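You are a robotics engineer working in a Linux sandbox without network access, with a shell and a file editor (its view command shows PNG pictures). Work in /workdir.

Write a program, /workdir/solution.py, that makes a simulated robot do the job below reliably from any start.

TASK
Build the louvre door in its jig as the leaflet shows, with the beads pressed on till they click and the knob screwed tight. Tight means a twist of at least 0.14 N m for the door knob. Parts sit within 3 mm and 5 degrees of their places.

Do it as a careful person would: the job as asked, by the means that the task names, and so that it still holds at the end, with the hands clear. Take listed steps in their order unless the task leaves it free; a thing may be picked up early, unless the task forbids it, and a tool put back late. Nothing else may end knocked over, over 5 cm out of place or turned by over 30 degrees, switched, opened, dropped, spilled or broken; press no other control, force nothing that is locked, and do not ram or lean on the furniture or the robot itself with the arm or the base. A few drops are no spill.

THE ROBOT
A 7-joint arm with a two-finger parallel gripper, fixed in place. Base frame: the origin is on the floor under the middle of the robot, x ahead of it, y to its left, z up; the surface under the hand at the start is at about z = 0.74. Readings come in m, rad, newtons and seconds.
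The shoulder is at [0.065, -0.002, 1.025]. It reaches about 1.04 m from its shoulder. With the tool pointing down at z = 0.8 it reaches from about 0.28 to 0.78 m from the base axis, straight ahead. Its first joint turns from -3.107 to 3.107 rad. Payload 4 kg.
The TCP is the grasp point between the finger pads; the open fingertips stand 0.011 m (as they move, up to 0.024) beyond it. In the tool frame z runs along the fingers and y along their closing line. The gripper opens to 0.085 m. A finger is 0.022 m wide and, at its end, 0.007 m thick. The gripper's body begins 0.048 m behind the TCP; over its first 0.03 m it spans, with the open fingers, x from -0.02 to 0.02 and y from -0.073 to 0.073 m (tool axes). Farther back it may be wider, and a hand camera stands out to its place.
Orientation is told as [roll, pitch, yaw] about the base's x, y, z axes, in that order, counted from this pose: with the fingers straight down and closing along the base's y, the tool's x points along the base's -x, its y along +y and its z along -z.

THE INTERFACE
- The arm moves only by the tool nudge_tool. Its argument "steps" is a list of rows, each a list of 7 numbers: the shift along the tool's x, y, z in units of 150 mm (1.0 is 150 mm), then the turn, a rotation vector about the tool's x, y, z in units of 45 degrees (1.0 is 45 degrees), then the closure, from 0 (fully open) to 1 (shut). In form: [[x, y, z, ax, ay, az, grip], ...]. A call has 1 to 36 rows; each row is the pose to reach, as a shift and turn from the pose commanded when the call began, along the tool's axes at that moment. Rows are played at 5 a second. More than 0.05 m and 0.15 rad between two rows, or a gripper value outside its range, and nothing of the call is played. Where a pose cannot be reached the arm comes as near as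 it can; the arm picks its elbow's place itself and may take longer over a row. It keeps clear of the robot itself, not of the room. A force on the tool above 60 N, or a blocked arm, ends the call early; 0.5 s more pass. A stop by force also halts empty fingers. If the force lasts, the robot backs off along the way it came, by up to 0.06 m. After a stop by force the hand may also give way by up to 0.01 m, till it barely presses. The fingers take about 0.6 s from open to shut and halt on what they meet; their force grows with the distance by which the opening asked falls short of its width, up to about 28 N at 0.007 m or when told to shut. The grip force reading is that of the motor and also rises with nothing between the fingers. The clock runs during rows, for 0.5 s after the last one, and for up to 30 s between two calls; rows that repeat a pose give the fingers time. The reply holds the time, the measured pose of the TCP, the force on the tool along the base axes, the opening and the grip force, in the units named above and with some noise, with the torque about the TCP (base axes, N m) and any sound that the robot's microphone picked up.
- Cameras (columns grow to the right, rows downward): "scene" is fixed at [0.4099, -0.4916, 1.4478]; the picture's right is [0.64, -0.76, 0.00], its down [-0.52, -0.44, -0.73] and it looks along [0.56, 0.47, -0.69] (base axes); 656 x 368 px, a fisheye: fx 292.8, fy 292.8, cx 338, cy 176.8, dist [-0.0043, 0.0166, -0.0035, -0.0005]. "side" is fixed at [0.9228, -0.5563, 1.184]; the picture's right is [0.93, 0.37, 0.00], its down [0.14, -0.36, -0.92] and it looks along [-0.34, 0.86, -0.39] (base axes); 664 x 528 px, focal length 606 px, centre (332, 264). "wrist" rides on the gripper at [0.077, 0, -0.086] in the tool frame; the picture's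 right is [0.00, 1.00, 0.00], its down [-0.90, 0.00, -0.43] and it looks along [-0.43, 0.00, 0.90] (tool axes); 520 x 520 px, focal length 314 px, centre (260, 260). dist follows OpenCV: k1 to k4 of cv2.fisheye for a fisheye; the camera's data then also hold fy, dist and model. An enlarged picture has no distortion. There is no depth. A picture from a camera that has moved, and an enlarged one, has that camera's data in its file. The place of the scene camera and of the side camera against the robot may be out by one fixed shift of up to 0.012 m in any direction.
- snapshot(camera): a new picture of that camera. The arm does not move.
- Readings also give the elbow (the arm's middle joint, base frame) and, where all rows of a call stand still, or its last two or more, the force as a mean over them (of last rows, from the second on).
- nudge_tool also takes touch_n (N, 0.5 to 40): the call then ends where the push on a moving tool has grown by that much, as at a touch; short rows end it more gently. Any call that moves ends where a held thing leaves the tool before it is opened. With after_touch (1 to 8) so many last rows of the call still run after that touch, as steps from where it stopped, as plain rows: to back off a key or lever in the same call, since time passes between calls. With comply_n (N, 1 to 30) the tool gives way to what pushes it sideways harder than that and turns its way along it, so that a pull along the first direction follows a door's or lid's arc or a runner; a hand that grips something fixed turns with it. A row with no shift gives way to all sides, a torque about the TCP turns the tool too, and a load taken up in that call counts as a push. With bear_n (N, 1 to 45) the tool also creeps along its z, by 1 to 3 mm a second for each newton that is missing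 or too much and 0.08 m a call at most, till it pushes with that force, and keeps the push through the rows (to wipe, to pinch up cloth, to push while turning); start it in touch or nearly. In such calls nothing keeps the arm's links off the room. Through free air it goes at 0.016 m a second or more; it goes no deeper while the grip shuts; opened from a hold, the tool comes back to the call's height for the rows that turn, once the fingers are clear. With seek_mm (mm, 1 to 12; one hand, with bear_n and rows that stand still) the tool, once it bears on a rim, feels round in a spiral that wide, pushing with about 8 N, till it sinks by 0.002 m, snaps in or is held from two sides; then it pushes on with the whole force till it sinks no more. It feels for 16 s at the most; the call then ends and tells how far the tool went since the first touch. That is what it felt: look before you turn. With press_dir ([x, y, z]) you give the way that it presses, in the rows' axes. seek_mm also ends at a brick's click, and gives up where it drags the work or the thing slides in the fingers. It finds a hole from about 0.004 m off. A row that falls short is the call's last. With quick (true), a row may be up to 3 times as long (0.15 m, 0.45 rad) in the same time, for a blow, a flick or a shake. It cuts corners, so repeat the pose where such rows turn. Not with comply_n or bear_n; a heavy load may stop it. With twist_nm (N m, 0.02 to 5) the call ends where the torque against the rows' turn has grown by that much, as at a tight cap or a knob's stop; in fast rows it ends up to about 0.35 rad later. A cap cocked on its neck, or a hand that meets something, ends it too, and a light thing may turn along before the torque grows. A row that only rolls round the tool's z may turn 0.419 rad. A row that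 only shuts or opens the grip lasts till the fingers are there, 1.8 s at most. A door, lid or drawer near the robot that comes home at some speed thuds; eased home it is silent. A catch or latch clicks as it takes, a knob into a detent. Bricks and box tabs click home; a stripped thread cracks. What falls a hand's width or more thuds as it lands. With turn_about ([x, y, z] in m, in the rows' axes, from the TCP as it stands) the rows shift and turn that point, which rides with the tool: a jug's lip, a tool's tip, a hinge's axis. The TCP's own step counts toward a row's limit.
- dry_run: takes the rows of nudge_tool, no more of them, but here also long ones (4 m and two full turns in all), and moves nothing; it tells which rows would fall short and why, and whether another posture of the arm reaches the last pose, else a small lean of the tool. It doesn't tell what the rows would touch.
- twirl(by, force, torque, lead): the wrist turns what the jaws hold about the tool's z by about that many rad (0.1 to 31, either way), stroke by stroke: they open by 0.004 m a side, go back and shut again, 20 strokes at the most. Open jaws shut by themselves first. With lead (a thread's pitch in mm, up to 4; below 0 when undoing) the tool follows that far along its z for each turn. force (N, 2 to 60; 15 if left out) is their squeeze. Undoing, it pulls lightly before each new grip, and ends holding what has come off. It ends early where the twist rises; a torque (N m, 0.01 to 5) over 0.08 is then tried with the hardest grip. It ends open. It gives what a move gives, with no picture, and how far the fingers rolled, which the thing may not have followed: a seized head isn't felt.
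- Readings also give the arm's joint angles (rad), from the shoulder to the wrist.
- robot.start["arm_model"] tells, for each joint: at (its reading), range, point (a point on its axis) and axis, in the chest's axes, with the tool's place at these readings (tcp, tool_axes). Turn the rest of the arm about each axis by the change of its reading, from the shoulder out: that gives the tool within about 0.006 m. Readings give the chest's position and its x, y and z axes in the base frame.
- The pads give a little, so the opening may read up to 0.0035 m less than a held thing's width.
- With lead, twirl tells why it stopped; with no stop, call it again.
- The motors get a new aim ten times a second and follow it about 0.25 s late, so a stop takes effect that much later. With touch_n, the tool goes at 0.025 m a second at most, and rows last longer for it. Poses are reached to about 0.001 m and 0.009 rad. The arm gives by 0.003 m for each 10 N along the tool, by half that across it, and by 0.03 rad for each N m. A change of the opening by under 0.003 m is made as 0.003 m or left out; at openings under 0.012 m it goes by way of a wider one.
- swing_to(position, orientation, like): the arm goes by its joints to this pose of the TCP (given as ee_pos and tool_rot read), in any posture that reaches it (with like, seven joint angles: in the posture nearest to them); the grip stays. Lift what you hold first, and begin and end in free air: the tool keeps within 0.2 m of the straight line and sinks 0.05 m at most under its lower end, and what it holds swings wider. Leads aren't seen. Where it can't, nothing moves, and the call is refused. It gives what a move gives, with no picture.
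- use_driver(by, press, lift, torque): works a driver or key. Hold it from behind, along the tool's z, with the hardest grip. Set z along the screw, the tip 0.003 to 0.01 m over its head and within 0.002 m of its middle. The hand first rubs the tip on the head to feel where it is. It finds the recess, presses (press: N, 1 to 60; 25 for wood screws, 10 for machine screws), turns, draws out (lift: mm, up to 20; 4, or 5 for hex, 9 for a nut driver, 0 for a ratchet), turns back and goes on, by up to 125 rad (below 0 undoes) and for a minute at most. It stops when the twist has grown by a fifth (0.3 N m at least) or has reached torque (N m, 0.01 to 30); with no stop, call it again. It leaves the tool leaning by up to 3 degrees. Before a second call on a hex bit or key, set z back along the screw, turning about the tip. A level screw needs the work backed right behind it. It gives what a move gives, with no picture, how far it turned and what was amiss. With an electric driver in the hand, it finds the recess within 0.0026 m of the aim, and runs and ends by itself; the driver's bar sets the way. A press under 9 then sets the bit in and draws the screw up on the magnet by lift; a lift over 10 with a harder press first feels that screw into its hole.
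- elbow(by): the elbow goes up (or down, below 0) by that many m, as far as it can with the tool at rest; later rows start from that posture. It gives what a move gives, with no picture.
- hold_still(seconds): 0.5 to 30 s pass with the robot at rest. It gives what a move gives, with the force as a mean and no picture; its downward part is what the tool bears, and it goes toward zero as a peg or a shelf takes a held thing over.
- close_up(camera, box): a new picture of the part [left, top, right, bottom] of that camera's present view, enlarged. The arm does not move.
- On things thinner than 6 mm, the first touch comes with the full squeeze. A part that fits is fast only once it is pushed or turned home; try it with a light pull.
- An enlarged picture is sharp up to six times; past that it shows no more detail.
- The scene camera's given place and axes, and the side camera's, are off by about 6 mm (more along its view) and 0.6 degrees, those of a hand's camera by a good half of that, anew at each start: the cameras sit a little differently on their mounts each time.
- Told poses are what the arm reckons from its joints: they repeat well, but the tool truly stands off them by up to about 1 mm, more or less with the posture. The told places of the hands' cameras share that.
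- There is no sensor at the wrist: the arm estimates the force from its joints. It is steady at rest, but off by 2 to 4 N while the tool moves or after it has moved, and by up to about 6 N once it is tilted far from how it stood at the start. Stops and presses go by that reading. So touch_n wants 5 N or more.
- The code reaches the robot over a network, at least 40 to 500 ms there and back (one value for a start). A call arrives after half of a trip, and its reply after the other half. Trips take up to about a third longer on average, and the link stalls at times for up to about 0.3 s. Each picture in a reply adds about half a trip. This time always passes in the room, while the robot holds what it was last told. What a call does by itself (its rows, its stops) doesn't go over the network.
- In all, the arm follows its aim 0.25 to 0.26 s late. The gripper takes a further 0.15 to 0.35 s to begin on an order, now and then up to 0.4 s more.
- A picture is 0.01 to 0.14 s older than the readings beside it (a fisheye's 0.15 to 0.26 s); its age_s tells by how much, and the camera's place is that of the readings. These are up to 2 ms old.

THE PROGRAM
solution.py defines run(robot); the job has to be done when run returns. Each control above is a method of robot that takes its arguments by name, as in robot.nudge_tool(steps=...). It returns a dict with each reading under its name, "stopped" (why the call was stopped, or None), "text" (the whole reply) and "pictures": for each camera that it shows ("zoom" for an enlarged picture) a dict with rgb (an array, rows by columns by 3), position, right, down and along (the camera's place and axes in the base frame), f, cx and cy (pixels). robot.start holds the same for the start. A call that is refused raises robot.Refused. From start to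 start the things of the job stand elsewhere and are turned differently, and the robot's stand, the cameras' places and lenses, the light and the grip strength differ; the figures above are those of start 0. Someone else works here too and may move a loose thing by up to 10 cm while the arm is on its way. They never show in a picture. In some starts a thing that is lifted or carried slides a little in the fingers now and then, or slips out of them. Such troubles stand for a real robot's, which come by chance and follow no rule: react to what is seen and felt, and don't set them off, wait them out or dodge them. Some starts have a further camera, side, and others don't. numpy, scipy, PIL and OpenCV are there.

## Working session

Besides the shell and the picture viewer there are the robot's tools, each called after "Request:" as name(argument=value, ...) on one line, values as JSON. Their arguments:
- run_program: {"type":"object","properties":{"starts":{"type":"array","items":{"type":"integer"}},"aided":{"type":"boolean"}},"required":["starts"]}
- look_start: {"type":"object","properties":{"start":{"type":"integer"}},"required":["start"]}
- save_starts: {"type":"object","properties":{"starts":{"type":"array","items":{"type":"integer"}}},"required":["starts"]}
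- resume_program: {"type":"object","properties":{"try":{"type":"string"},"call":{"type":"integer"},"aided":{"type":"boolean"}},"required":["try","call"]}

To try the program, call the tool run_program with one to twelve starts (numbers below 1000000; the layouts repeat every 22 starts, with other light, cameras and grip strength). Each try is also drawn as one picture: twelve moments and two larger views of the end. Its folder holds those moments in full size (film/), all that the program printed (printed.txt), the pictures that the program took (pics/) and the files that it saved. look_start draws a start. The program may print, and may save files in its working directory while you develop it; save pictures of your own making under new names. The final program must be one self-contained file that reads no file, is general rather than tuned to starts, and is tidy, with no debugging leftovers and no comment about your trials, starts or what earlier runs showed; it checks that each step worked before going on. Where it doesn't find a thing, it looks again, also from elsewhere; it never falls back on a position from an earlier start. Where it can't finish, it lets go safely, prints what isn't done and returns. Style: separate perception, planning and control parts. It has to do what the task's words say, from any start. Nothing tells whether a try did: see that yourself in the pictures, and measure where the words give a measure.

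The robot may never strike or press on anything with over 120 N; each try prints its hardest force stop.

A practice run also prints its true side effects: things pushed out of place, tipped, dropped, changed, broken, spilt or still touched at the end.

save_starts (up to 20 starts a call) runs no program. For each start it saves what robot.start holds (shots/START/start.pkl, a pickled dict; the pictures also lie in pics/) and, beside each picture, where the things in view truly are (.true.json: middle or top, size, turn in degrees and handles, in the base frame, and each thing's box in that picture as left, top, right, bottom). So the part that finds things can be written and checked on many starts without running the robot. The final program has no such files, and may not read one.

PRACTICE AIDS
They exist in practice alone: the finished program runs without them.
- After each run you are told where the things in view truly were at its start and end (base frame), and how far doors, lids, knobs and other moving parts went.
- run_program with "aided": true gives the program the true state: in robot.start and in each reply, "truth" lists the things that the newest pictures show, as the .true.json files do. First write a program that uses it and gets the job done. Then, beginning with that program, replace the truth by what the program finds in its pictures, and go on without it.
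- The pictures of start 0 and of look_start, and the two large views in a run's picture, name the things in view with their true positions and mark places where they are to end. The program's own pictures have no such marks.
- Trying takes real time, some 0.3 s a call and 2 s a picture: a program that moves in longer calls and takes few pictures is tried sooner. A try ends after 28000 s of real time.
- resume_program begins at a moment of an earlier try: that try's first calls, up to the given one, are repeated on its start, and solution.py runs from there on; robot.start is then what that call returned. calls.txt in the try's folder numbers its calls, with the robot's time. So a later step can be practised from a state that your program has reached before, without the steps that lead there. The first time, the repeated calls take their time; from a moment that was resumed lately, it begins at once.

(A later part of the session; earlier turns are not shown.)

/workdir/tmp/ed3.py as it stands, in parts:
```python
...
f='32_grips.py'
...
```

```bash
cd /workdir; cat dev/src/30_planning.py dev/src/32_grips.py
```

```text
# ======================================================================================
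# Planning
# ======================================================================================

SHOULDER = np.array([60.0, 0.0, 1025.0])
UPPER_ARM, FOREARM, HAND = 420.8, 314.3, 309.5
DOWNWARD = turn(x=180)                  # the tool pointing down, its camera towards +x


def polar(pose):
    """A pose as azimuth, radius and height about the shoulder, the tool's lean (two numbers) and its twist."""
    away = pose[:3, 3] - SHOULDER
    axes = turn(z=-heading(away)) @ frame(axes=pose[:3, :3])
    hinge = np.cross((0, 0, -1), axes[:3, 2])
    lean = hinge / max(norm(hinge), 1e-9) * np.degrees(np.arctan2(norm(hinge), -axes[2, 2]))
    return np.array([heading(away), norm(away[:2]), pose[2, 3], *lean[:2], heading((turn(*-lean) @ axes)[:2, 0])])


def from_polar(values):
    azimuth, radius, height, lean_x, lean_y, twist = values
    return (shift(*SHOULDER[:2]) @ turn(z=azimuth) @ shift(radius, 0, height)
            @ turn(lean_x, lean_y) @ turn(z=twist) @ DOWNWARD)


def reachable(pose, slack=6.0):
    """Whether the arm gets there with its elbow up, its wrist bent down and no joint at its end."""
    wrist = pose[:3, 3] - HAND * pose[:3, 2] - SHOULDER
    distance = norm(wrist)
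    if not 270 < distance < UPPER_ARM + FOREARM - slack or norm(wrist[:2]) < 215:
        return False
    bend = np.arccos((FOREARM ** 2 + distance ** 2 - UPPER_ARM ** 2) / (2 * FOREARM * distance))
    forearm = turn(z=heading(wrist)) @ turn(y=np.degrees(bend - np.arcsin(wrist[2] / distance)))
    ahead, _, upward = pose[:3, 2] @ forearm[:3, :3]
    return ahead > np.cos(np.radians(114 - slack / 3)) and upward < -sin(slack) and abs(polar(pose)[5]) < 150


def steps_between(start, end, length, angle):
    step = difference(start, end)
    return max(norm(step[:3]) / length, norm(step[3:]) / angle)


def straight(start, end, length, angle=5.0):
    """Poses along the straight way, without its start."""
    count = max(1, int(np.ceil(steps_between(start, end, length, angle))))
    return [start @ offset(difference(start, end) * k / count) for k in range(1, count + 1)]


def sweep(stations, length=42.0, angle=6.5):
    """Poses along the way through these polar stations, starting and ending gently."""
    fine = [a + (b - a) * t for a, b in zip(stations, stations[1:]) for t in np.arange(10) / 10] + [stations[-1]]
    poses = [from_polar(values) for values in fine]
    way = np.cumsum([0] + [steps_between(a, b, length, angle) + 1e-6 for a, b in zip(poses, poses[1:])])
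    count = int(np.ceil(way[-1])) + 2
    pace = np.minimum(np.minimum(np.arange(1, count + 1), np.arange(count, 0, -1)) / 3 + 1 / 6, 1)
    marks = np.cumsum(pace) / pace.sum() * way[-1]
    return [from_polar([np.interp(mark, way, column) for column in np.array(fine).T]) for mark in marks]


class World:
    """What is known to stand on the table."""

    def __init__(self):
        self.things = []
        self.fitted = {}                # those that are in the door, by their places
        self.table = None               # the corners of its top
        self.clutter = None             # a search tree of the places on it where something unknown stands

    def all(self, *shapes):
        return [thing for thing in self.things if thing.shape in shapes]

    def loose(self, *shapes):
        return [thing for thing in self.all(*shapes) if thing not in self.fitted.values()]

    def add(self, shape, pose):
        self.things.append(Thing(shape, pose))
        return self.things[-1]

    def others(self, thing):
        return [other for other in self.things if other is not thing]

    def identities(self, thing):
        """The shapes that a loose thing may have, the likelier first: the two stiles look much alike."""
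        alike = sorted(STILES, key=lambda shape: shape is not thing.shape) if thing.shape in STILES else [thing.shape]
        return [shape for shape in alike if shape.name not in self.fitted]

    def seats(self, thing):
        """The poses in slots and holes that are free for this part."""
        poses = [holder.pose @ place for shape, part, places in SEATS if part is thing.shape
                 for holder in self.all(shape) for place in places]
        return [pose for pose in poses
                if not any(other.aligned_with(pose, 15, 20) for other in self.others(thing) if other.shape is thing.shape)]

    def bare(self, points):
        """How far these points keep from the table's edge and from the clutter, seen from above."""
        margin = inside(self.table, points).min()
        return min(margin, self.clutter.query(points[:, :2])[0].min()) if margin > 0 else margin

    def clearance(self, points, ignore=(), floor=TABLE_Z):
        return clearance(points, [thing for thing in self.things if thing not in ignore], floor)

    def route(self, start, twist, goal, body, laden):
        """The lowest clear way for these points of the tool frame; `twist` is the last joint's angle.

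        A laden hand keeps away from the table's edge if it can.
        """
        first, last = polar(start), polar(goal)
        first[5] = twist + wrap(first[5] - twist)
        room = [self.clearance(apply(pose, body)) for pose in (start, goal)]
        if room[1] < 1:
            raise Setback('the place to go to is taken')
        ways = [[first, last]]
        for lean, rise, radius in itertools.product((1, 0.5, 0), (0, 25, 60, 120, 200, 300), (1000, 620, 520, 420, 330)):
            top = max(first[2], last[2]) + rise
            turning = [np.r_[end[0], min(end[1], radius), top, lean * end[3:5], end[5]] for end in (first, last)]
            ways.append([first, *turning, last])
        for detours in np.random.default_rng(0).uniform(-1, 1, (200, 2, 6)) * (12, 160, 80, 0, 0, 20) + (0, -90, 80, 0, 0, 0):
            ways.append([first, *([first, last] + detours), last])
        inset = min(120, *inside(self.table, np.array([start[:3, 3], goal[:3, 3]]))) - 10 if laden else None
        for (margin, wary), stations in itertools.product(((14, laden), (6, laden), (2, False)), ways):
            needed, poses = min(margin, min(room) - 1.5), sweep(stations, 20, 4)
            if wary and inside(self.table, np.array(poses)[:, :3, 3]).min() < inset:
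                continue
            if all((abs(first[5]) > 145 or reachable(pose, 1)) and self.clearance(apply(pose, body)) >= needed for pose in poses):
                return sweep(stations)
        raise Setback('no clear way')

    def viewpoint(self, target, distance, yaw, gap, lean=0.0, slant=10.0, tilt=0.0):
        """A clear tool pose from which the camera sees the target, `slant` degrees off the tool's axis."""
        azimuth = heading(target - SHOULDER)
        for more, farther, aside in itertools.product((0, 8, 16, 24, 32, 42, 52), (0, 50), (0, 180, 90, -90)):
            axes = turn(z=azimuth) @ turn(y=-lean - more) @ turn(z=yaw + aside - azimuth) @ turn(y=tilt) @ DOWNWARD
            ray = (distance + farther) * np.array([-np.sin(np.radians(slant)), 0, np.cos(np.radians(slant))])
            pose = shift(*target) @ axes @ shift(*-(ray + CAMERA_MOUNT[:3, 3]))
            if reachable(pose, 12) and self.clearance(apply(pose, hand_points(gap))) > 18:
                return pose
        raise Setback('no place to look from')
# ---- grips ---------------------------------------------------------------------------

class Hold:
    """How a kind of part is taken. The best values come first in each list."""

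    def __init__(self, places, lows, plays, lift, yaws=(0, 180), pitches=(0, 10, 20), sink=0):
        self.places = places            # along the part
        self.lows = lows                # height of the fingertips over its underside
        self.plays = plays              # by how much the fingers open wider than the part
        self.sink = sink                # how much deeper they then go, unless they touch down
        self.lift, self.yaws, self.pitches = lift, yaws, pitches

    def grips(self, stance, rough):
        """(cost, arguments of Grip), the cheapest first. Rough grips only serve to move a part to a better spot."""
        def either(*sizes):
            return sorted({sign * size for size in sizes for sign in (1, -1)})

        leans, best = itertools.product(either(*self.pitches), [0], [0]), self.pitches[0]
        if rough:
            skews = either(0, 12) if stance.height > 7 else [0]         # fingers set askew ride up on a thin part
            leans = itertools.product(either(*range(0, 71, 10)), either(0, 8, 16, 24), skews)
        options = itertools.product(self.places, self.lows, self.plays, self.yaws, leans)
        lean = wrap(heading(stance.attitude[1:3, 1]), 90) / 2
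        return sorted((abs(place) / 30 + self.lows.index(low) + 0.5 * self.plays.index(play) + abs(abs(pitch) - best) / 12
                       + abs(roll - lean) / 5 + abs(skew) / 8, (place, low, play, yaw, pitch, roll, skew))
                      for place, low, play, yaw, (pitch, roll, skew) in options
                      if low + stance.width * sin(abs(roll)) < 0.8 * stance.height)


ALL_ROUND = tuple(range(0, 360, 45))
HOLDS = {**dict.fromkeys(STILES, Hold((0, -20, 20, -40, 40, -65, 65), (14, 6, 23), (20, 12, 5, 30), 45)),
         RAIL: Hold((0, -25, 25, -50, 50, -70, 70), (14, 6, 23), (20, 10, 5, 32), 45),
         PEG: Hold((0,), (30,), (14, 8), 35, ALL_ROUND),
         SLAT: Hold((0, -15, 15, -30, 30), (21,), (9, 7, 4), 40),
         BEAD: Hold((-28, 28, -50, 50, -75, 75, -100, 100), (1.5, 3), (16, 9, 28, 5), 30),
         KNOB: Hold((0,), (10,), (20, 10, 5), 30, ALL_ROUND, [0])}
# The same for a part that lies on its side or upside down.
FALLEN_HOLDS = {**dict.fromkeys((*STILES, RAIL), Hold((0, -25, 25, -50, 50), (16, 23, 30, 6), (14, 8, 4, 30), 45)),
                PEG: Hold((0, 5, -5, 12, -12), (0.7, 1.8), (14, 8, 4), 35, pitches=[40], sink=3),
                SLAT: Hold((0, -20, 20, -40, 40, -58, 58), (0.7, 1.8), (14, 8, 4), 40, sink=4),
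                BEAD: Hold((-28, 28, -50, 50, -80, 80, -100, 100), (16, 1.5), (16, 9), 30),
                KNOB: Hold((0,), (3, 7), (20, 10, 5), 30, pitches=[40])}
BACK_OFF = 50.0                         # how far from a grip the hand stops for a last look
LEAST_ROOM = 0.6                        # between the fingers and anything else
LEAD = 45.0                             # from how far a part is brought to its goal, at the most


class Stance:
    """A part taken as standing on one of its sides, with a frame under its middle: z upward, y across the fingers."""

    def __init__(self, shape, pose, turning, shaky=False):
        self.shape, self.pose, self.shaky = shape, pose, shaky
        corners = apply(inv(turning), np.vstack(shape.pieces if shaky else shape.solids))
        low, high = corners.min(0), corners.max(0)
        self.attitude = shift(*-(low + high)[:2] / 2, -low[2]) @ inv(turning)       # the part's pose in that frame
        self.width, self.height = (high - low)[1:]
        self.upright = self.attitude[2, 2] > 0.4
        self.hold = (HOLDS if self.upright else FALLEN_HOLDS)[shape]
        self.tipping = shape in (*STILES, RAIL, BEAD) and not self.upright          # it has to be rolled over an edge


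def stances(thing):
    """The ways to regard a part for a grip, the most level one first. A bead that rests on its pins is shaky."""
    shape, pose = thing.shape, thing.pose
    if shape is BEAD and pose[2, 2] > 0.5 and (pose[2, 2] < 0.97 or pose[2, 3] < TABLE_Z + 9.5):
        return [Stance(shape, pose, turn(x=-heading(pose[2, [2, 1]])), shaky=True)]
    poses, turnings = [pose], [turn(x=angle) for angle in (0, 90, 180, 270)]
    if shape in (PEG, KNOB):
        turnings = [turn(), turn(y=90), turn(y=180) if shape is KNOB else turn(y=90) @ turn(z=90)]
    if shape in (PEG, SLAT):
        poses = [twin for twin in (pose, pose @ shift(z=shape.high[2]) @ turn(x=180)) if twin[2, 2] > -0.5]
    if shape is KNOB and pose[2, 2] < -0.9:
        poses = [pose @ turn(z=yaw) for yaw in ALL_ROUND[:4]]
    sides = sorted(itertools.product(poses, turnings), key=lambda side: -np.dot(*side)[2, 2].round(2))
    return [Stance(shape, *side) for side in sides if np.dot(*side)[2, 2] > 0.55]


class Grip:
    """A way to take a part: the tool's pose in the part's frame, and the opening to come in with."""

    def __init__(self, stance, place, low, play, yaw, pitch, roll, skew):
        self.stance, self.opening = stance, stance.width + play
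        self.play = 4 if stance.tipping else play       # for letting go
        axes = turn(x=roll) @ turn(z=yaw + skew) @ turn(y=pitch) @ DOWNWARD
        middle = low + stance.width / 2 * abs(axes[2, 1]) + 11 * abs(axes[2, 0])
        tool = shift(place, 0, middle) @ axes @ shift(z=-fingertip(stance.width))
        self.pose = inv(stance.attitude) @ tool
        self.grasp = inv(tool) @ shift(place) @ turn(z=skew) @ shift(-place) @ stance.attitude      # the part in the shut hand
        self.lift = apply(inv(tool), (0, 0, stance.hold.lift)) - inv(tool)[:3, 3]                   # in the tool frame

    def room(self, world, thing):
        """How clear of everything the hand keeps on its way into this grip; 0 where it cannot get there."""
        tool, hand, room = self.stance.pose @ self.pose, hand_points(self.opening), 50.0
        way_in = np.vstack([hand - (0, 0, back) for back in (6, 12, 18, 25, 32, 40, BACK_OFF)])
        for points in (hand_points(self.stance.width), hand, way_in):
            room = min(room, world.clearance(apply(tool, points), [thing]))
            if room < LEAST_ROOM:
                return 0
        within_reach = reachable(tool) and reachable(tool @ shift(*self.lift), 2) and reachable(tool @ shift(z=-BACK_OFF))
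        return within_reach * min(room, thing.shape.distance(apply(self.pose, hand)).min())

    def serves(self, world, thing, goal, rough):
        """Whether the hand can bring the part to this pose."""
        there = goal @ inv(self.grasp)
        before = [shift(z=25) @ there, there @ shift(z=-BACK_OFF)] if rough else [goal @ shift(z=LEAD) @ inv(self.grasp)]
        hand = hand_points(self.stance.width + rough * self.play)
        return all(map(reachable, [there, *before])) and world.clearance(apply(there, hand), [thing]) >= 0


def cheapest(options):
    """These (cost, pose) pairs in order."""
    return sorted(options, key=lambda option: option[0])


def choose_grip(world, thing, goals=None):
    """The best (grip, goal) for a part; goals(stance) lists (cost, pose). Without goals, it is to go to a better spot."""
    rough, best = goals is None, (np.inf, None, None)
    for stance in [stance for stance in stances(thing) if rough or not stance.shaky]:
        options = cheapest(spots(world, thing, stance) if rough else goals(stance))
        for cost, arguments in stance.hold.grips(stance, rough):
            if not options or cost + options[0][0] + 2.5 * rough > best[0]:
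                break
            grip = Grip(stance, *arguments)
            tool, room = stance.pose @ grip.pose, grip.room(world, thing)
            failures = sum(steps_between(tool, other, 25, 28) < 1 for other in thing.failed_grips)
            if room < LEAST_ROOM or failures > 1:
                continue
            cost += 3 * ramp(room, 5, 1) + 4 * failures + (polar(tool)[5] / 110) ** 2
            for extra, goal in options:
                total = cost + extra + (polar(goal @ inv(grip.grasp))[5] / 110) ** 2
                if total < best[0] and grip.serves(world, thing, goal, rough):
                    best = (total, grip, goal)
    return best[1:]


def spots(world, thing, stance):
    """(cost, pose) for setting a part down where it is easier to take, and as near to upright as the hand can turn it."""
    shape, attitudes = thing.shape, [stance.attitude]
    twists, yaws, count = ([0], ALL_ROUND, 5) if shape in (PEG, KNOB) else (range(-90, 91, 30), (0, 180), 20)
    if stance.tipping:
        attitudes.insert(0, turn(x=-np.copysign(48, stance.attitude[2, 1])) @ stance.attitude)
    if shape in (PEG, KNOB) and not stance.upright:
        attitudes.insert(0, turn(y=90 if stance.attitude[2, 2] < -0.5 else 0))
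    if shape is BEAD:
        places = [(abs(y) / 24, rest.pose @ shift(0, y, 12.2)) for rest in world.all(REST) for y in (0, 24, -24)]
    else:
        places = [(abs(radius - 620) / 60 + abs(twist) / 45,
                   shift(*SHOULDER[:2], TABLE_Z) @ turn(z=azimuth) @ shift(radius) @ turn(z=twist))
                  for azimuth, radius, twist in grid(range(-80, 101, 6), range(460, 701, 60), twists)]
    options = []
    for rank, attitude in enumerate(attitudes):
        attitude = shift(z=-apply(attitude, np.vstack(shape.pieces))[:, 2].min()) @ attitude
        body, clear = apply(attitude, shape.skin()), []
        for cost, place in places:
            outline = apply(place, body)
            if shape is BEAD:
                room = 4 + world.clearance(outline, [thing, *world.all(REST)], floor=0)
            else:
                room = min(world.clearance(outline, [thing], floor=0), world.bare(outline))
            if room > 12:
                clear.append((cost + 5.5 * ramp(room, 45, 12) + 8 * rank, place))
        options += [(cost, place @ turn(z=yaw) @ attitude) for cost, place in cheapest(clear)[:count] for yaw in yaws]
    return options


def choose_drag(world, thing):
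    """Poses of the shut hand, from and to, that drag a part which cannot be gripped to where the fingers get at it."""
    body, stance = apply(thing.pose, thing.shape.surface()), stances(thing)[0]
    base = shift(*thing.middle[:2], body[:, 2].min()) @ turn(z=heading(np.dot(stance.pose, inv(stance.attitude))[:3, 0]))
    beside = np.outer((-1, 1), stance.width / 2 + np.array([3, 20])).ravel()
    fingers = [apply(base, grid((place - 11, place + 11), beside, (2, 12, 25, 40))) for place in stance.hold.places]
    allowed, shifts = min(world.clearance(body, [thing], floor=0), 0) - 2, []
    inset = np.clip(inside(world.table, thing.middle) - 10, 15, 45)
    for direction in np.arange(0, 360, 1.5):
        for distance in range(10, 200, 10):
            way = shift(*distance * np.dot(base, turn(z=direction))[:3, 0])
            if world.clearance(apply(way, body), [thing], floor=0) < allowed - distance / 60:     # walls guide it a little
                break
            if distance % 20 == 0 and inside(world.table, apply(way, thing.middle)) > inset:
                room = max(world.clearance(apply(way, points), [thing], floor=0) for points in fingers)
                shifts.append((distance / 20 - min(room, 30), way))
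    hands = []
    for along, across, twist in grid((0, 20, -20, 45, -45, 62, -62), (0, 2, -2, 5, -5), (0, 90, 180, 270)):
        local = apply(inv(base @ shift(along, across)), body)
        under = local[(abs(local[:, :2]) < 7).all(1), 2]
        if len(under):
            hands.append(base @ shift(along, across, under.max()) @ turn(z=twist) @ DOWNWARD @ shift(z=-fingertip(0)))
    loose = [other for other in world.loose(*STILES, RAIL, BEAD, KNOB) if other is not thing]

    def clear(pose):
        points = apply(pose, hand_points(0))
        return reachable(pose) and world.clearance(points, [thing], floor=0) > 1.5 and clearance(points, loose, floor=0) > 6

    for (_, way), hand in itertools.product(cheapest(shifts), filter(clear, hands)):
        if all(map(clear, straight(hand, way @ hand, 8)[::-1])):
            return hand, way @ hand
    raise Setback(f'no way to take the {thing.shape.name}')
```

```bash
cd /workdir; cat dev/src/52_handler.py; ls runs/047_start216 runs/047_start220 runs/047_start220/film
```

```text
# ======================================================================================
# The job: taking, carrying and leaving parts
# ======================================================================================

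IN_HAND = (3, 0.3, 2, 0.4, 3, 0.3)      # how far a part may sit off its planned place in the hand
GAUGED = (3, 0.3, 0.05, 0.1, 0.01, 0.3)  # the same once its height and pitch have been felt
UNTILTED = (3, 1, 2, 0.01, 0.01, 0.01)  # the same for a part whose tilt does not show


class Handler:
    """Takes parts up, brings them somewhere and lets go of them."""

    def __init__(self, arm, world, lookout):
        self.arm, self.world, self.lookout = arm, world, lookout
        self.taken = None               # the part last taken, at the pose where it lay
        self.grip = None                # how it was taken

    @property
    def part_pose(self):
        return self.arm.pose @ self.arm.held.pose

    def tool_for(self, part_pose):
        return part_pose @ inv(self.arm.held.pose)

    def gap_fits(self):
        """Whether the fingers stand as far apart as they should round the part."""
        return -3 < self.arm.gap - self.grip.stance.width < 6

    def fetch(self, thing, goals):
        """Takes a part so that it can be set at one of its goals, and returns that one; moves it first if need be."""
        for _ in range(5):
            grip, goal = choose_grip(self.world, thing, goals)
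            if grip:
                self.take(thing, grip)
                return goal
            grip, spot = choose_grip(self.world, thing)
            if grip:
                self.take(thing, grip)
                self.leave(spot)
                thing.astray = thing.shape not in PATTERNS or spot[2, 2] < 0.7
            elif thing.tries > 1 and stances(thing) and not self.hemmed_in(thing):
                self.drag(thing)
            else:
                thing.tries += 3 * thing.astray
                break
            self.lookout.locate(thing)
        raise Setback(f'no way to take the {thing.shape.name}')

    def hemmed_in(self, thing):
        """Whether another part of its kind, not yet tried, lies so close that it had better be taken first."""
        fresh = [other for other in self.world.loose(thing.shape) if not other.tries]
        return clearance(apply(thing.pose, thing.shape.skin()), fresh, floor=0) < 18

    def drag(self, thing):
        """Draws a part out of a tight place with the shut fingertips on its top, until they catch or slide off."""
        arm, (start, end) = self.arm, choose_drag(self.world, thing)
        arm.set_gap(0)
        arm.travel(self.world, shift(z=25) @ start)
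        thing.astray = True
        if arm.touch(shift(z=-12) @ start, force=6):
            top = arm.aim
            for pose in straight(top, end @ inv(start) @ top, 25):
                arm.bear(9, shift(z=arm.aim[2, 3] - top[2, 3]) @ pose)
                if norm(arm.force[:2]) > 16 or arm.pose[2, 3] < top[2, 3] - 4:
                    break
            thing.pose = shift(*(arm.aim - start)[:2, 3]) @ thing.pose
        arm.withdraw(shift(z=40) @ arm.aim)

    def last_look(self, thing):
        """Checks from just over a part that it still lies as it did, and corrects its pose."""
        views, freedom, base = [self.arm.look()], (3, 3, 0.2, 0.05, 0.05, 1.5), inv(self.grip.stance.attitude)
        if thing.shape in (PEG, KNOB):
            views.append(self.arm.close_up(views[0], apply(thing.pose, np.vstack(thing.shape.solids))))
        if thing.shape in (PEG, KNOB) and self.grip.stance.upright:
            freedom = (1, 1, 0.05, 1.5, 1.5, 0.001) if thing.shape is PEG else (2, 2, 0.05, 0.05, 0.05, 0.001)
        if thing.shape is PEG or thing.astray:
            for view in views:
                view.depth, _ = render(view, self.world.others(thing))
        thing.astray |= thing.shape not in PATTERNS      # should the grip fail, only a hunt can find it again
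        guesses = [thing.pose @ base @ shift(x, y) @ inv(base) for x, y in ((0, 0), *ring(4, 4))]
        fit = first_good_fit(views, thing.shape, guesses, freedom, screens=self.world.all(LEAFLET), pivot=base)
        if fit.support() < 0.6:
            raise Setback(f'the {thing.shape.name} is no longer where it was')
        thing.pose = fit.pose

    def take(self, thing, grip):
        arm, shape, self.grip = self.arm, thing.shape, grip
        thing.pose = grip.stance.pose
        arm.set_gap(grip.opening)
        arm.travel(self.world, thing.pose @ grip.pose @ shift(z=-BACK_OFF))
        self.last_look(thing)
        tool = thing.pose @ grip.pose
        arm.touch(tool @ shift(z=20 - BACK_OFF), tool, shift(z=-grip.stance.hold.sink) @ tool, force=9, step=5)
        arrived = difference(tool, arm.pose)[2] > -2.5
        if arrived:
            arm.set_gap(0)
        if not (arrived and self.gap_fits()):
            thing.failed_grips.append(tool)
            arm.set_gap(grip.opening)
            arm.withdraw(tool @ shift(z=-BACK_OFF))
            raise Setback(('the fingers have missed the ' if arrived else 'something is in the way at the ') + shape.name)
        self.world.things.remove(thing)
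        self.taken, arm.held = thing, Thing(shape, inv(tool) @ shift(z=tool[2, 3] - arm.pose[2, 3]) @ tool @ grip.grasp)
        arm.line(arm.aim @ shift(*grip.lift), 8)

    def lose(self, position):
        """Notes that the part has fallen from this position."""
        self.taken.pose, self.taken.astray = shift(*position[:2], TABLE_Z) @ turn(z=heading(self.arm.aim[:3, 1]) + 90), True
        self.world.things.append(self.taken)

    def hover(self, part_pose, *marks, freedom=IN_HAND):
        """Brings the part to a pose and checks its place in the hand; returns pictures, with close-ups of the marks."""
        arm = self.arm
        arm.travel(self.world, self.tool_for(part_pose))
        views = [arm.look()]
        views += [arm.close_up(views[0], points) for points in marks]
        base = inv(self.grip.stance.attitude)
        pivot = base @ shift(*inv(arm.held.pose @ base)[:3, 3] - (0, 0, 12))
        slips = grid((0, 5, 10) if freedom[2] > 1 else [0], (0, -5, 5, -10, 10) if freedom[4] > 1 else [0])
        guesses = [views[0].hand @ arm.held.pose @ pivot @ shift(z=-down) @ turn(y=pitch) @ inv(pivot) for down, pitch in slips]
        best = first_good_fit(views, arm.held.shape, guesses, freedom, pivot=pivot)
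        if best.support() < 0.5:
            raise Setback(f'the {arm.held.shape.name} does not sit as it should in the fingers')
        arm.held.pose = inv(views[0].hand) @ best.pose
        return views

    def stand_on(self, place):
        """Stands the part on a level surface for a moment, which levels it in the fingers and tells its height there."""
        arm, attitude = self.arm, self.grip.stance.attitude
        arm.travel(self.world, self.tool_for(shift(z=18) @ place @ attitude))
        touched = arm.touch(self.tool_for(shift(z=-12) @ place @ attitude), force=8)
        step = difference(place, self.part_pose @ inv(attitude))
        if touched:
            arm.held.pose = inv(arm.pose) @ place @ offset(step * (1, 1, 0, 1, 0, 1)) @ attitude
        arm.line(shift(z=15) @ arm.aim)
        if not touched:
            raise Setback(f'the {arm.held.shape.name} does not sit as it should in the fingers')

    def hand_over(self):
        """Counts the part among the things on the table again, as astray until it has been checked."""
        thing = self.taken
        thing.pose, thing.astray, self.arm.held = self.part_pose, True, None
        self.world.things.append(thing)
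        return thing

    def let_go(self, play=12, rise=BACK_OFF, push=None):
        """Opens the hand and draws it back, after a level push if one is given."""
        arm, thing = self.arm, self.hand_over()
        arm.set_gap(arm.gap + play)
        if push is not None:
            arm.line(shift(*push) @ arm.aim, 4, rest=0)
        arm.withdraw(arm.aim @ shift(z=-rise))
        return thing

    def leave(self, spot):
        """Sets the part down; where it comes to stand on an edge, the upper finger pushes it over."""
        arm, astray, stance = self.arm, self.taken.astray, self.grip.stance
        arm.travel(self.world, self.tool_for(shift(z=25) @ spot))
        arm.touch(self.tool_for(shift(z=-35) @ spot), force=6)
        push = 26 * (spot @ inv(stance.attitude))[:2, 2] if stance.tipping else None
        self.let_go(self.grip.play, push=push).astray = astray

    def put_back(self):
        """Sets the part down where it lay, or on a free spot if it had only strayed there."""
        world, thing = self.world, self.taken
        strayed = thing.astray and not any(thing.aligned_with(seat, 15, 10) for seat in world.seats(thing))
        free = cheapest(spots(world, thing, self.grip.stance)) if strayed else []
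        self.leave(next((spot for _, spot in free if self.grip.serves(world, thing, spot, rough=True)), thing.pose))

    def upright_at(self, point, gap):
        """The tool pointing down, turned as it is now, with its fingertips at this point."""
        return shift(*point) @ turn(z=heading(self.arm.aim[:3, 1]) + 90) @ DOWNWARD @ shift(z=-fingertip(gap))

    def press(self, point, force, over=25):
        """Presses on a point with the shut fingertips, coming from `over` it; returns how far above it they end."""
        arm, tool = self.arm, self.upright_at(point, 0)
        arm.set_gap(0)
        arm.travel(self.world, shift(z=over) @ tool)
        if arm.touch(shift(z=-12) @ tool) and force:
            arm.bear(force)
        height = arm.pose[2, 3] - tool[2, 3]
        arm.withdraw(shift(z=over) @ tool)
        return height
runs/047_start216:
calls.txt
film
film.png
pics
printed.txt
solution.py

runs/047_start220:
calls.txt
film
film.png
pics
printed.txt
solution.py

runs/047_start220/film:
00_0s.png
01_92s.png
02_211s.png
03_440s.png
04_838s.png
05_1153s.png
06_1592s.png
07_2181s.png
08_2979s.png
09_3486s.png
10_4082s.png
11_4613s.png
```

View /workdir/runs/047_start220/film.png

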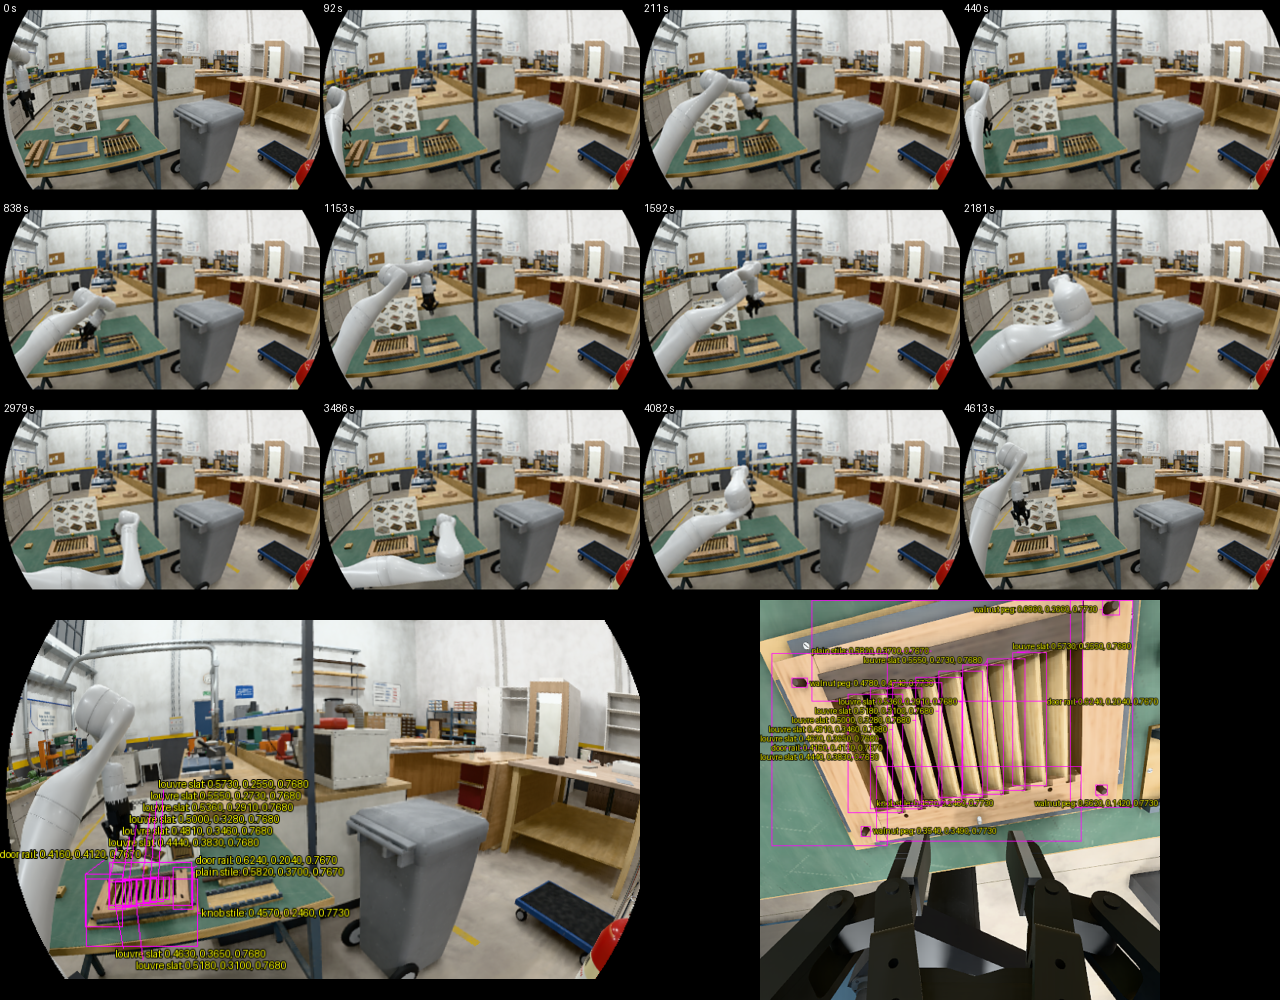

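```bash
cd /workdir; ls runs/047_start220/pics | grep png | wc -l; ls runs/047_start220/pics | grep png | tail -3; wc -l runs/047_start220/calls.txt; sed -n '470,480p' runs/047_start220/calls.txt | cut -c1-200; grep -n 'left the\|slip\|thud\|snap' runs/047_start220/calls.txt | cut -c1-200 | head -20; cat dev/src/40_control.py
```

```text
481
984_wrist.png
986_wrist.png
989_wrist.png
1747 runs/047_start220/calls.txt
470 1138.5 s nudge_tool
471 1140.5 s nudge_tool
472 1145.7 s nudge_tool
473 1148.3 s nudge_tool
474 1148.7 s snapshot
475 1153.3 s nudge_tool
476 1153.6 s snapshot
477 1156.3 s nudge_tool
478 1156.6 s snapshot
479 1161.4 s nudge_tool
480 1162.8 s nudge_tool
3:3 9.6 s snapshot
6:6 14.8 s snapshot
8:8 19.1 s snapshot
10:10 24.5 s snapshot
12:12 27.9 s snapshot
14:14 31.2 s snapshot
16:16 35.0 s snapshot
18:18 38.7 s snapshot
20:20 42.5 s snapshot
22:22 46.2 s snapshot
24:24 55.5 s snapshot
27:27 62.0 s snapshot
29:29 65.2 s snapshot
31:31 70.1 s snapshot
33:33 73.8 s snapshot
35:35 78.8 s snapshot
37:37 91.9 s snapshot
39:39 96.3 s snapshot
42:42 104.1 s snapshot
47:47 116.9 s snapshot
# ======================================================================================
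# Control
# ======================================================================================

TOOL_AXES = np.diag([-1.0, 1.0, -1.0])   # where the orientation reads zero


class Arm:
    """Moves the tool to poses in the base frame, as the hand camera tells that frame."""

    def __init__(self, robot):
        self.robot, self.reply = robot, robot.start
        self.optics = Optics()
        self.bias = np.zeros(3)                 # what the camera's account adds to the tool's position
        self.accounts = []                      # for each picture, the tool's pose as read and as the camera tells it
        self.aim = self.pose                    # the pose last commanded
        self.closure = 1 - min(self.gap / FULL_GAP, 1)
        self.held = None                        # the part in the hand, with its pose in the tool frame
        self.heard = ''                         # the sounds since this was last cleared

    @property
    def pose(self):
        axes = Rotation.from_euler('xyz', self.reply['tool_rot']).as_matrix() @ TOOL_AXES
        return frame(1000 * np.asarray(self.reply['ee_pos']) + self.bias, axes)

    @property
    def gap(self):
        return 1000 * self.reply['finger_gap']

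    @property
    def force(self):
        return np.asarray(self.reply.get('mean force', self.reply['force']), float)

    @property
    def twist(self):
        return np.degrees(self.reply['joint angles'][6])

    @property
    def cramped(self):
        """Whether the joints have wound themselves far from their usual posture."""
        return (abs(np.array(self.reply['joint angles'])[::2]) > (2.6, 2.2, 1.9, 2.9)).any()

    def call(self, control, **arguments):
        try:
            reply = getattr(self.robot, control)(**arguments)
        except self.robot.Refused as refusal:
            raise Setback(f'the robot has refused: {refusal}') from refusal
        self.heard += str(reply.get('heard', ''))
        if 'ee_pos' in reply:
            self.reply = reply
        if self.held and (self.gap < 2.5 or 'left the tool' in str(reply.get('stopped'))):
            lost, self.held, self.aim = self.held, None, self.pose
            raise Dropped(lost.shape.name, apply(self.pose, lost.position))
        return reply

    def rows(self, poses):
        return [[*map(float, difference(self.aim, pose) / (150, 150, 150, 45, 45, 45)), float(self.closure)]
                for pose in poses]

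    def play(self, poses, rest=1, **options):
        """Goes through the poses; False where the robot has stopped before the last of them."""
        poses = list(poses) + [poses[-1]] * rest
        while poses:
            count = 1
            while count < min(36, len(poses)) and norm(difference(self.aim, poses[count])[3:]) < 130:
                count += 1
            self.call('nudge_tool', steps=self.rows(poses[:count]), **options)
            if self.reply['stopped'] or 'out of reach' in self.reply['text']:
                self.aim = self.stopping_place([self.aim] + poses[:count])
                return False
            self.aim, poses = poses[count - 1], poses[count:]
        return True

    def stopping_place(self, poses):
        """The pose that stays commanded after a call through these poses has been cut short."""
        row = re.search(r'row (\d+)', self.reply['stopped'] or '')
        if not row or "row's line" not in self.reply['stopped']:
            return self.pose
        end = min(int(row[1]), len(poses) - 1)
        while end > 1 and steps_between(poses[end - 1], poses[end], 0.1, 0.1) < 1:
            end -= 1
        step, gone = difference(poses[end - 1], poses[end]), difference(poses[end - 1], self.pose)
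        return poses[end - 1] @ offset(step * (gone[:3] @ step[:3]) / max(step[:3] @ step[:3], 0.01))

    def line(self, goal, step=20.0, rest=1, **options):
        return self.play(straight(self.aim, goal, step), rest, **options)

    def touch(self, *goals, force=7.0, step=3.0):
        """Goes slowly through these poses; True where it has met something on the way."""
        legs = zip((self.aim, *goals), goals)
        return not self.play([pose for a, b in legs for pose in straight(a, b, step, 1.5)], touch_n=force)

    def bear(self, force, towards=None, **options):
        """Pushes straight down with this force, on the spot or on the way towards a pose; begins in touch."""
        poses = [self.aim] * 12 if towards is None else [self.aim] * 3 + straight(self.aim, towards, 4)
        self.play(poses, bear_n=force, press_dir=[float(-v) for v in self.aim[2, :3]], **options)
        self.aim = self.pose

    def twirl(self, angle):
        """Turns a thing on a thread of a millimetre's pitch, up to a twist safely over the 0.14 N m that count as tight."""
        reply = self.call('twirl', by=angle, force=25, torque=0.2, lead=float(np.sign(angle)))
        self.aim = self.pose
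        return reply

    def unwind(self):
        """Brings the arm into its usual posture, high over the table."""
        azimuth = np.clip(polar(self.aim)[0], -70, 70)
        goal = from_polar([azimuth, 480, 1100, 0, 0, 0])
        if self.aim[2, 3] < TABLE_Z + 220:
            self.call('elbow', by=0.3)
            self.line(shift(z=70) @ self.aim)
            self.line(frame(goal[:3, 3], self.aim[:3, :3]))
        if self.aim[2, 3] < TABLE_Z + 120:
            raise Setback('the arm is stuck')
        angles = Rotation.from_matrix(goal[:3, :3] @ TOOL_AXES).as_euler('xyz')
        self.call('swing_to', position=((goal[:3, 3] - self.bias) / 1000).tolist(), orientation=angles.tolist(),
                  like=[float(np.radians(azimuth)), 0.3, 0, 1.3, 0, 1.5, 0])
        self.aim = self.pose

    def travel(self, world, goal):
        """Goes to a pose by a clear way."""
        if self.cramped:
            self.unwind()
        body = hand_points(self.gap)
        if self.held:
            body = np.vstack([body, apply(self.held.pose, self.held.shape.skin())])
        if not self.play(world.route(self.aim, self.twist, goal, body, bool(self.held)), rest=2):
            raise Setback('the arm was stopped on its way')
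        self.arrive(goal)

    def arrive(self, goal):
        """In free air, makes good what the tool's pose differs from the one thought to be commanded."""
        for _ in range(3):
            if steps_between(self.aim, self.pose, 1.1, 0.6) < 1:
                self.aim = self.aim @ offset(difference(self.aim, self.pose) / 4)
                return
            self.aim = self.pose
            if norm(self.force) > 15 or not self.line(goal, 5, rest=2):
                break
        if steps_between(self.aim, self.pose, 3, 1.5) > 1 or steps_between(self.aim, goal, 1, 1) > 1:
            raise Setback('the arm has not got there')

    def withdraw(self, goal):
        """Goes straight out of a contact, to a pose in free air."""
        self.line(goal, 12, rest=2)
        self.arrive(goal)

    def set_gap(self, gap):
        self.closure = float(np.clip(1 - gap / FULL_GAP, 0, 1))
        self.play([self.aim], rest=3)

    def look(self):
        view = View(self.call('snapshot', camera='wrist')['pictures']['wrist'], self.gap, self.optics)
        self.accounts.append((shift(*-self.bias) @ self.pose, view.told @ inv(CAMERA_MOUNT)))
        bias, displacement = reconcile(self.accounts)
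        self.aim, self.bias = shift(*bias - self.bias) @ self.aim, bias
        self.optics.mount = shift(*displacement) @ CAMERA_MOUNT
        return view

    def close_up(self, view, points, margin=12.0):
        """An enlarged picture of these points; `view` is a whole picture from the present pose."""
        points = np.atleast_2d(points)
        pixels, size = view.project(points), view.rgb.shape[0]
        half = np.clip(np.ptp(pixels, axis=0).max() / 2 + margin * view.scale(points).max(), size / 12, size / 2)
        middle = np.clip((pixels.min(0) + pixels.max(0)) / 2, half, size - half)
        corner, side = np.floor(middle - half).astype(int), int(2 * half)
        reply = self.call('close_up', camera='wrist', box=[int(v) for v in (*corner, *(corner + side))])
        return View(reply['pictures']['zoom'], self.gap, self.optics)
```

```bash
cd /workdir; cat dev/build.py dev/tails/trace.py dev/tails/t1.py; ls dev/tails; cat dev/tails/resume.py 2>/dev/null; cat dev/multi.py
```

```text
import sys,glob,pickle,base64,zlib
src=''.join(open(f).read().rstrip('\n')+'\n\n\n' for f in sorted(glob.glob('/workdir/dev/src/*.py')))
src=src.rstrip('\n')+'\n'
open('/workdir/dev/prog.py','w').write(src)
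for t in sys.argv[1:]:
    if t.startswith('resume:'):
        _,run,step=t.split(':'); C=pickle.load(open(f'/workdir/runs/{run}/ckpt.pkl','rb'))
        c=[c for c in C if c['step']==int(step)][0]; print('resume at call',c['calls'])
        src+=f"\nimport base64,zlib\nRESUME=pickle.loads(zlib.decompress(base64.b64decode({base64.b64encode(zlib.compress(pickle.dumps(c)))!r})))\n"
    else: src+='\n\n'+open(f'/workdir/dev/tails/{t}.py').read()
open('/workdir/solution.py','w').write(src)
compile(src,'solution.py','exec'); print('built',len(src.splitlines()),'lines')
def _wrap(cls, name, after):
    f = getattr(cls, name)
    def g(self, *a, **k):
        r = f(self, *a, **k); after(self, r, *a, **k); return r
    setattr(cls, name, g)
TR = []
KNOWN = ('clock', 'ee_pos', 'tool_rot', 'force', 'moment', 'finger_gap', 'gripper_force', 'joint angles', 'elbow', 'chest position', 'chest axes', 'mean force', 'stopped')
CALLS = [0]
class Counting:
    def __init__(s, r): s.r = r; s.start = r.start; s.Refused = r.Refused
    def __getattr__(s, n):
        f = getattr(s.r, n)
        def g(**k):
            CALLS[0] += 1; r = f(**k)
            if n not in ('snapshot', 'close_up'):
                o = {a: b for a, b in k.items() if a != 'steps'}
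                tr(f"  #{CALLS[0]} {n[:5]} n={len(k.get('steps', []))} {o or ''} F={np.round(r.get('mean force', r['force']), 1)} gap={r['finger_gap']*1000:.1f} {(r['stopped'] or '').replace('the force on the tool changed by as much as was asked; the commanded pose now lies on the row', 'TOUCH').replace('s line, as far along as the tool got', '')} {' / '.join(l for l in r['text'].splitlines() if l.split(':')[0] not in KNOWN and not l.startswith(('joints allow', 'stopped')))[:260]}")
            return r
        return g
def tr(s): TR.append(s)
B = [None]
def rel(T): return difference(B[0].jig, T) if B[0] is not None and B[0].jig is not None else six(T)
def _played(self, r, poses, *a, **k):
    TR[-1] += f" | err={difference(poses[-1], self.pose).round(1)}" + (f" part={apply(inv(B[0].jig), (self.pose @ self.held.pose)[:3, 3]).round(1)}" if self.held else '')
_wrap(Arm, 'play', _played)
_wrap(Arm, 'look', lambda s, r: tr(f"  view {r.index} q={np.round(s.reply['joint angles'], 1)}"))
FITS = []
QUIET = [False]; HUNTS = []
def _fitted(s, r, views, shape, guess, *a, **k):
    if QUIET[0]: return
    FITS.append((len(TR), [v.index for v in views], shape.name, guess, s.pose, [(t.shape.name, t.pose) for t in k.get('screens', ())]))
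    if shape is not JIG: tr(f"  fit{len(FITS)-1} {shape.name} v{[v.index for v in views]} d={difference(guess, s.pose)} sup={s.support():.2f}/{s.support(NOTCH, SPOT):.2f} n={s.weights.sum():.0f}")
_wrap(Fit, '__init__', _fitted)
def save(extra=None):
    b = B[0]; open('trace.txt', 'w').write('\n'.join(TR) + '\n')
    dump(dict(colour=b.arm.optics.table_colour, mount=b.arm.optics.mount_error, J=b.jig, fits=FITS, hunts=HUNTS, table=b.world.table, things=[(t.shape.name, t.pose) for t in b.world.things]))
def where(shape, pose): return f"at={apply(inv(B[0].jig) @ pose, shape.middle).round(1)} up={pose[2, :3].round(2)} yaw={heading((inv(B[0].jig) @ pose)[:3, 2 if shape in (PEG, KNOB) else 0]):.0f}"
_find = Hunt.find
def _found(s):
    QUIET[0] = True; m, p = _find(s); QUIET[0] = False
    HUNTS.append(dict(name=s.shape.name, views=[v.index for v in s.views], known=[(t.shape.name, t.pose) for t in s.known], seats=s.seats, merit=m, pose=p))
    tr(f"  HUNT{len(HUNTS)-1} {s.shape.name} v{HUNTS[-1]['views']} m={m:.2f} " + (f"sc={s.score(p):.2f} {where(s.shape, p)}" if p is not None else ''))
    return m, p
Hunt.find = _found
_wrap(Hunt, 'likeliest', lambda s, r: tr(f"  likely v{[v.index for v in s.views]} " + ' '.join(f"{s.score(p):.2f}@{apply(inv(B[0].jig) @ p, s.shape.middle).round()}" for p in r[:4])))
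_choose_drag = choose_drag
def choose_drag(w, t):
    a, b = _choose_drag(w, t); tr(f"  DRAG {t.shape.name} {rel(a)[:3].round()} -> {rel(b)[:3].round()}"); return a, b
RESUME = None
CKPT = []
def checkpoint(step):
    b = B[0]; a = b.arm; T = b.world.things
    CKPT.append(pickle.loads(pickle.dumps(dict(step=step, calls=CALLS[0], things=[(t.shape.name, t.pose) for t in T], marks=[(t.astray, t.tries) for t in T], fitted={k: T.index(t) for k, t in b.world.fitted.items() if t in T},
        arm=(a.aim, a.bias, a.closure, a.accounts), optics=vars(a.optics), jig=b.jig, table=b.world.table, clutter=b.world.clutter))))
    pickle.dump(CKPT, open('ckpt.pkl', 'wb'))
def restore(c):
    b = B[0]; a = b.arm; S = {s.name: s for s in globals().values() if isinstance(s, Shape)}
    for (n, p), m in zip(c['things'], c['marks']): t = b.world.add(S[n], p); t.astray, t.tries = m
    b.world.fitted = {k: b.world.things[i] for k, i in c['fitted'].items()}
    a.aim, a.bias, a.closure, a.accounts = c['arm']; vars(a.optics).update(c['optics']); b.jig, b.world.table, b.world.clutter = c['jig'], c['table'], c['clutter']; CALLS[0] = c['calls']
_print = print
def print(*a): tr('!! ' + ' '.join(map(str, a))); _print(*a)
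_wrap(Handler, 'press', lambda s, r, *a, **k: tr(f'  press height {r:.2f}'))
_wrap(Builder, 'push_slat', lambda s, r, *a, **k: tr(f'  push short {r:.2f}'))
_ginit = Grip.__init__
def _grip_init(s, a, *args): _ginit(s, a, *args); s.args = args
Grip.__init__ = _grip_init
_take = Handler.take
def _taken(s, thing, grip): tr(f'  TAKE {thing.shape.name} {where(thing.shape, thing.pose)} {tuple(map(float, grip.args))} w={grip.stance.width:.1f}'); return _take(s, thing, grip)
Handler.take = _taken
_leave = Handler.leave
def _left(s, spot): tr(f'  LEAVE {where(s.taken.shape, spot)}'); return _leave(s, spot)
Handler.leave = _left
_steps = Builder.steps; _attempt = Builder.attempt
STEP = [-1]; LAST = 99
def _att(s, name, *a):
    names = [n for n, *_ in _steps(s)] + ['clearing off']; STEP[0] = k = names.index(name) - 1
    if k >= 0 and not s.arm.held: checkpoint(k)
    tr(f'== {k} {name}')
    return _attempt(s, name, *a)
Builder.attempt = _att
Builder.steps = lambda s: _steps(s)[RESUME['step'] + 1 if RESUME else 0:LAST + 2]
def run(robot):
    b = B[0] = Builder(Counting(robot))
    try:
        if RESUME: restore(RESUME)
        b.build()
    except Exception as e:
        import traceback; tr(traceback.format_exc()); print('END', repr(e))
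    save()
_wrap(Arm, 'unwind', lambda s, r: tr(f"  UNWOUND q={np.round(s.reply['joint angles'], 1)}"))
cal0.py
cast.py
drop.py
log.py
small.py
survey0.py
t1.py
trace.py
x1.py
x2.py
x4.py
x5.py
x6.py
x7.py
# builds a solution that can be resumed at several moments: args run:step:call:last[:name:was:now]
import sys,subprocess,pickle,zlib,base64,re
subprocess.run(['python3','/workdir/dev/build.py','log','trace','t1'])
cases=[]
for a in sys.argv[1:]:
    run,step,call,last,*stray=a.split(':')
    c=[c for c in pickle.load(open(f'/workdir/runs/{run}/ckpt.pkl','rb')) if c['step']==int(step)][0]
    call=int(call) or c['calls']
    clock=float([l for l in open(f'/workdir/runs/{run}/calls.txt') if l.split()[0]==str(call)][0].split()[1])
    cases.append((clock,c,int(last),(stray[0],eval(stray[1]),eval(stray[2])) if stray else None)); print(run,'call',call,clock)
open('/workdir/solution.py','a').write(f'''
import base64,zlib
CASES=pickle.loads(zlib.decompress(base64.b64decode({base64.b64encode(zlib.compress(pickle.dumps(cases)))!r})))
_restore7=restore
def restore(c):
    _restore7(c); b=B[0]; a=b.arm
    if not STRAY: return
    a.aim,a.closure=a.pose,1-min(a.gap/FULL_GAP,1)
    name,was,now=STRAY
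    t=min([t for t in b.world.things if t.shape.name==name and t not in b.world.fitted.values()],key=lambda t:norm(t.position-apply(b.jig,was)))
    t.pose,t.astray,t.tries=b.jig@shift(*now),True,1
_run=run
def run(robot):
    global RESUME,LAST,STRAY
    _,RESUME,LAST,STRAY=min(CASES,key=lambda c:abs(c[0]-robot.start['clock']))
    _run(robot)
''')
```

```bash
cd /workdir; cat > dev/mont.py <<'EOF'
import sys,glob,cv2,numpy as np,re
run=sys.argv[1]; idx=[int(a) for a in sys.argv[2:]]
fs={int(f.split('/')[-1].split('_')[0]):f for f in glob.glob(f'/workdir/runs/{run}/pics/*.png')}
keys=np.array(sorted(fs)); ims=[]
for i in idx:
    k=keys[abs(keys-i).argmin()]; im=cv2.resize(cv2.imread(fs[k]),(390,390),interpolation=cv2.INTER_AREA); cv2.putText(im,str(k),(5,20),0,0.7,(0,0,255),2); ims.append(im)
while len(ims)%4: ims.append(ims[0]*0)
cv2.imwrite('/workdir/tmp/a.png',np.vstack([np.hstack(ims[i:i+4]) for i in range(0,len(ims),4)]))
EOF
awk '$4!="nudge_tool" && $1>440 && $1<760 {printf "%s:%s ", $1, substr($4,1,2)}' runs/047_start220/calls.txt; echo; ls runs/047_start220/pics | grep png | sort -n | sed -n '130,200p' | tr '\n' ' '
```

```text
441:sn 443:sn 445:sn 447:sn 450:sn 452:sn 454:sn 456:sn 460:sn 474:sn 476:sn 478:sn 482:sn 484:sn 486:sn 488:sn 490:sn 493:sn 508:sn 510:sn 512:sn 514:sn 516:sn 518:sn 520:sn 522:sn 526:sn 540:sn 542:sn 544:sn 546:sn 548:sn 550:sn 552:sn 554:sn 557:sn 572:sn 574:sn 576:sn 578:sn 580:sn 582:sn 584:sn 586:sn 590:sn 605:sn 607:sn 609:sn 611:sn 613:sn 615:sn 617:sn 619:sn 625:sn 627:sn 629:sn 631:sn 633:sn 635:sn 637:sn 639:sn 642:sn 652:sn 654:sn 656:sn 658:sn 661:sn 663:sn 665:sn 667:sn 671:sn 686:sn 688:sn 690:sn 692:sn 695:sn 697:sn 699:sn 701:sn 704:sn 718:sn 720:sn 722:sn 724:sn 727:sn 729:sn 731:sn 733:sn 737:sn 753:sn 755:sn 757:sn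 759:sn 
600_wrist.png 602_wrist.png 604_wrist.png 606_wrist.png 609_wrist.png 611_wrist.png 614_wrist.png 629_wrist.png 631_wrist.png 633_wrist.png 635_wrist.png 638_wrist.png 640_wrist.png 642_wrist.png 644_wrist.png 648_wrist.png 663_wrist.png 665_wrist.png 668_wrist.png 670_wrist.png 672_wrist.png 674_wrist.png 676_wrist.png 678_wrist.png 684_wrist.png 686_wrist.png 688_wrist.png 690_wrist.png 692_wrist.png 694_wrist.png 696_wrist.png 698_wrist.png 702_wrist.png 712_wrist.png 714_wrist.png 716_wrist.png 718_wrist.png 721_wrist.png 723_wrist.png 725_wrist.png 727_wrist.png 732_wrist.png 747_wrist.png 749_wrist.png 751_wrist.png 753_wrist.png 756_wrist.png 758_wrist.png 760_wrist.png 762_wrist.png 766_wrist.png 780_wrist.png 782_wrist.png 784_wrist.png 786_wrist.png 789_wrist.png 791_wrist.png 793_wrist.png 795_wrist.png 799_wrist.png 816_wrist.png 818_wrist.png 820_wrist.png 822_wrist.png 825_wrist.png 827_wrist.png 829_wrist.png 831_wrist.png 835_wrist.png 851_wrist.png 854_wrist.png 
```

```bash
cd /workdir; ls runs/047_start220/pics | grep png | sort -n | sed -n '96,132p' | sed 's/_wrist.png//' | tr '\n' ' '; python3 dev/mont.py 047_start220 482 492 497 501 506 520 530 534 538 541 548 558
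```

```text
464 473 476 479 482 493 495 497 499 502 504 506 509 513 527 530 532 536 538 540 542 544 547 563 565 567 569 571 573 575 577 582 596 598 600 602 604 
```

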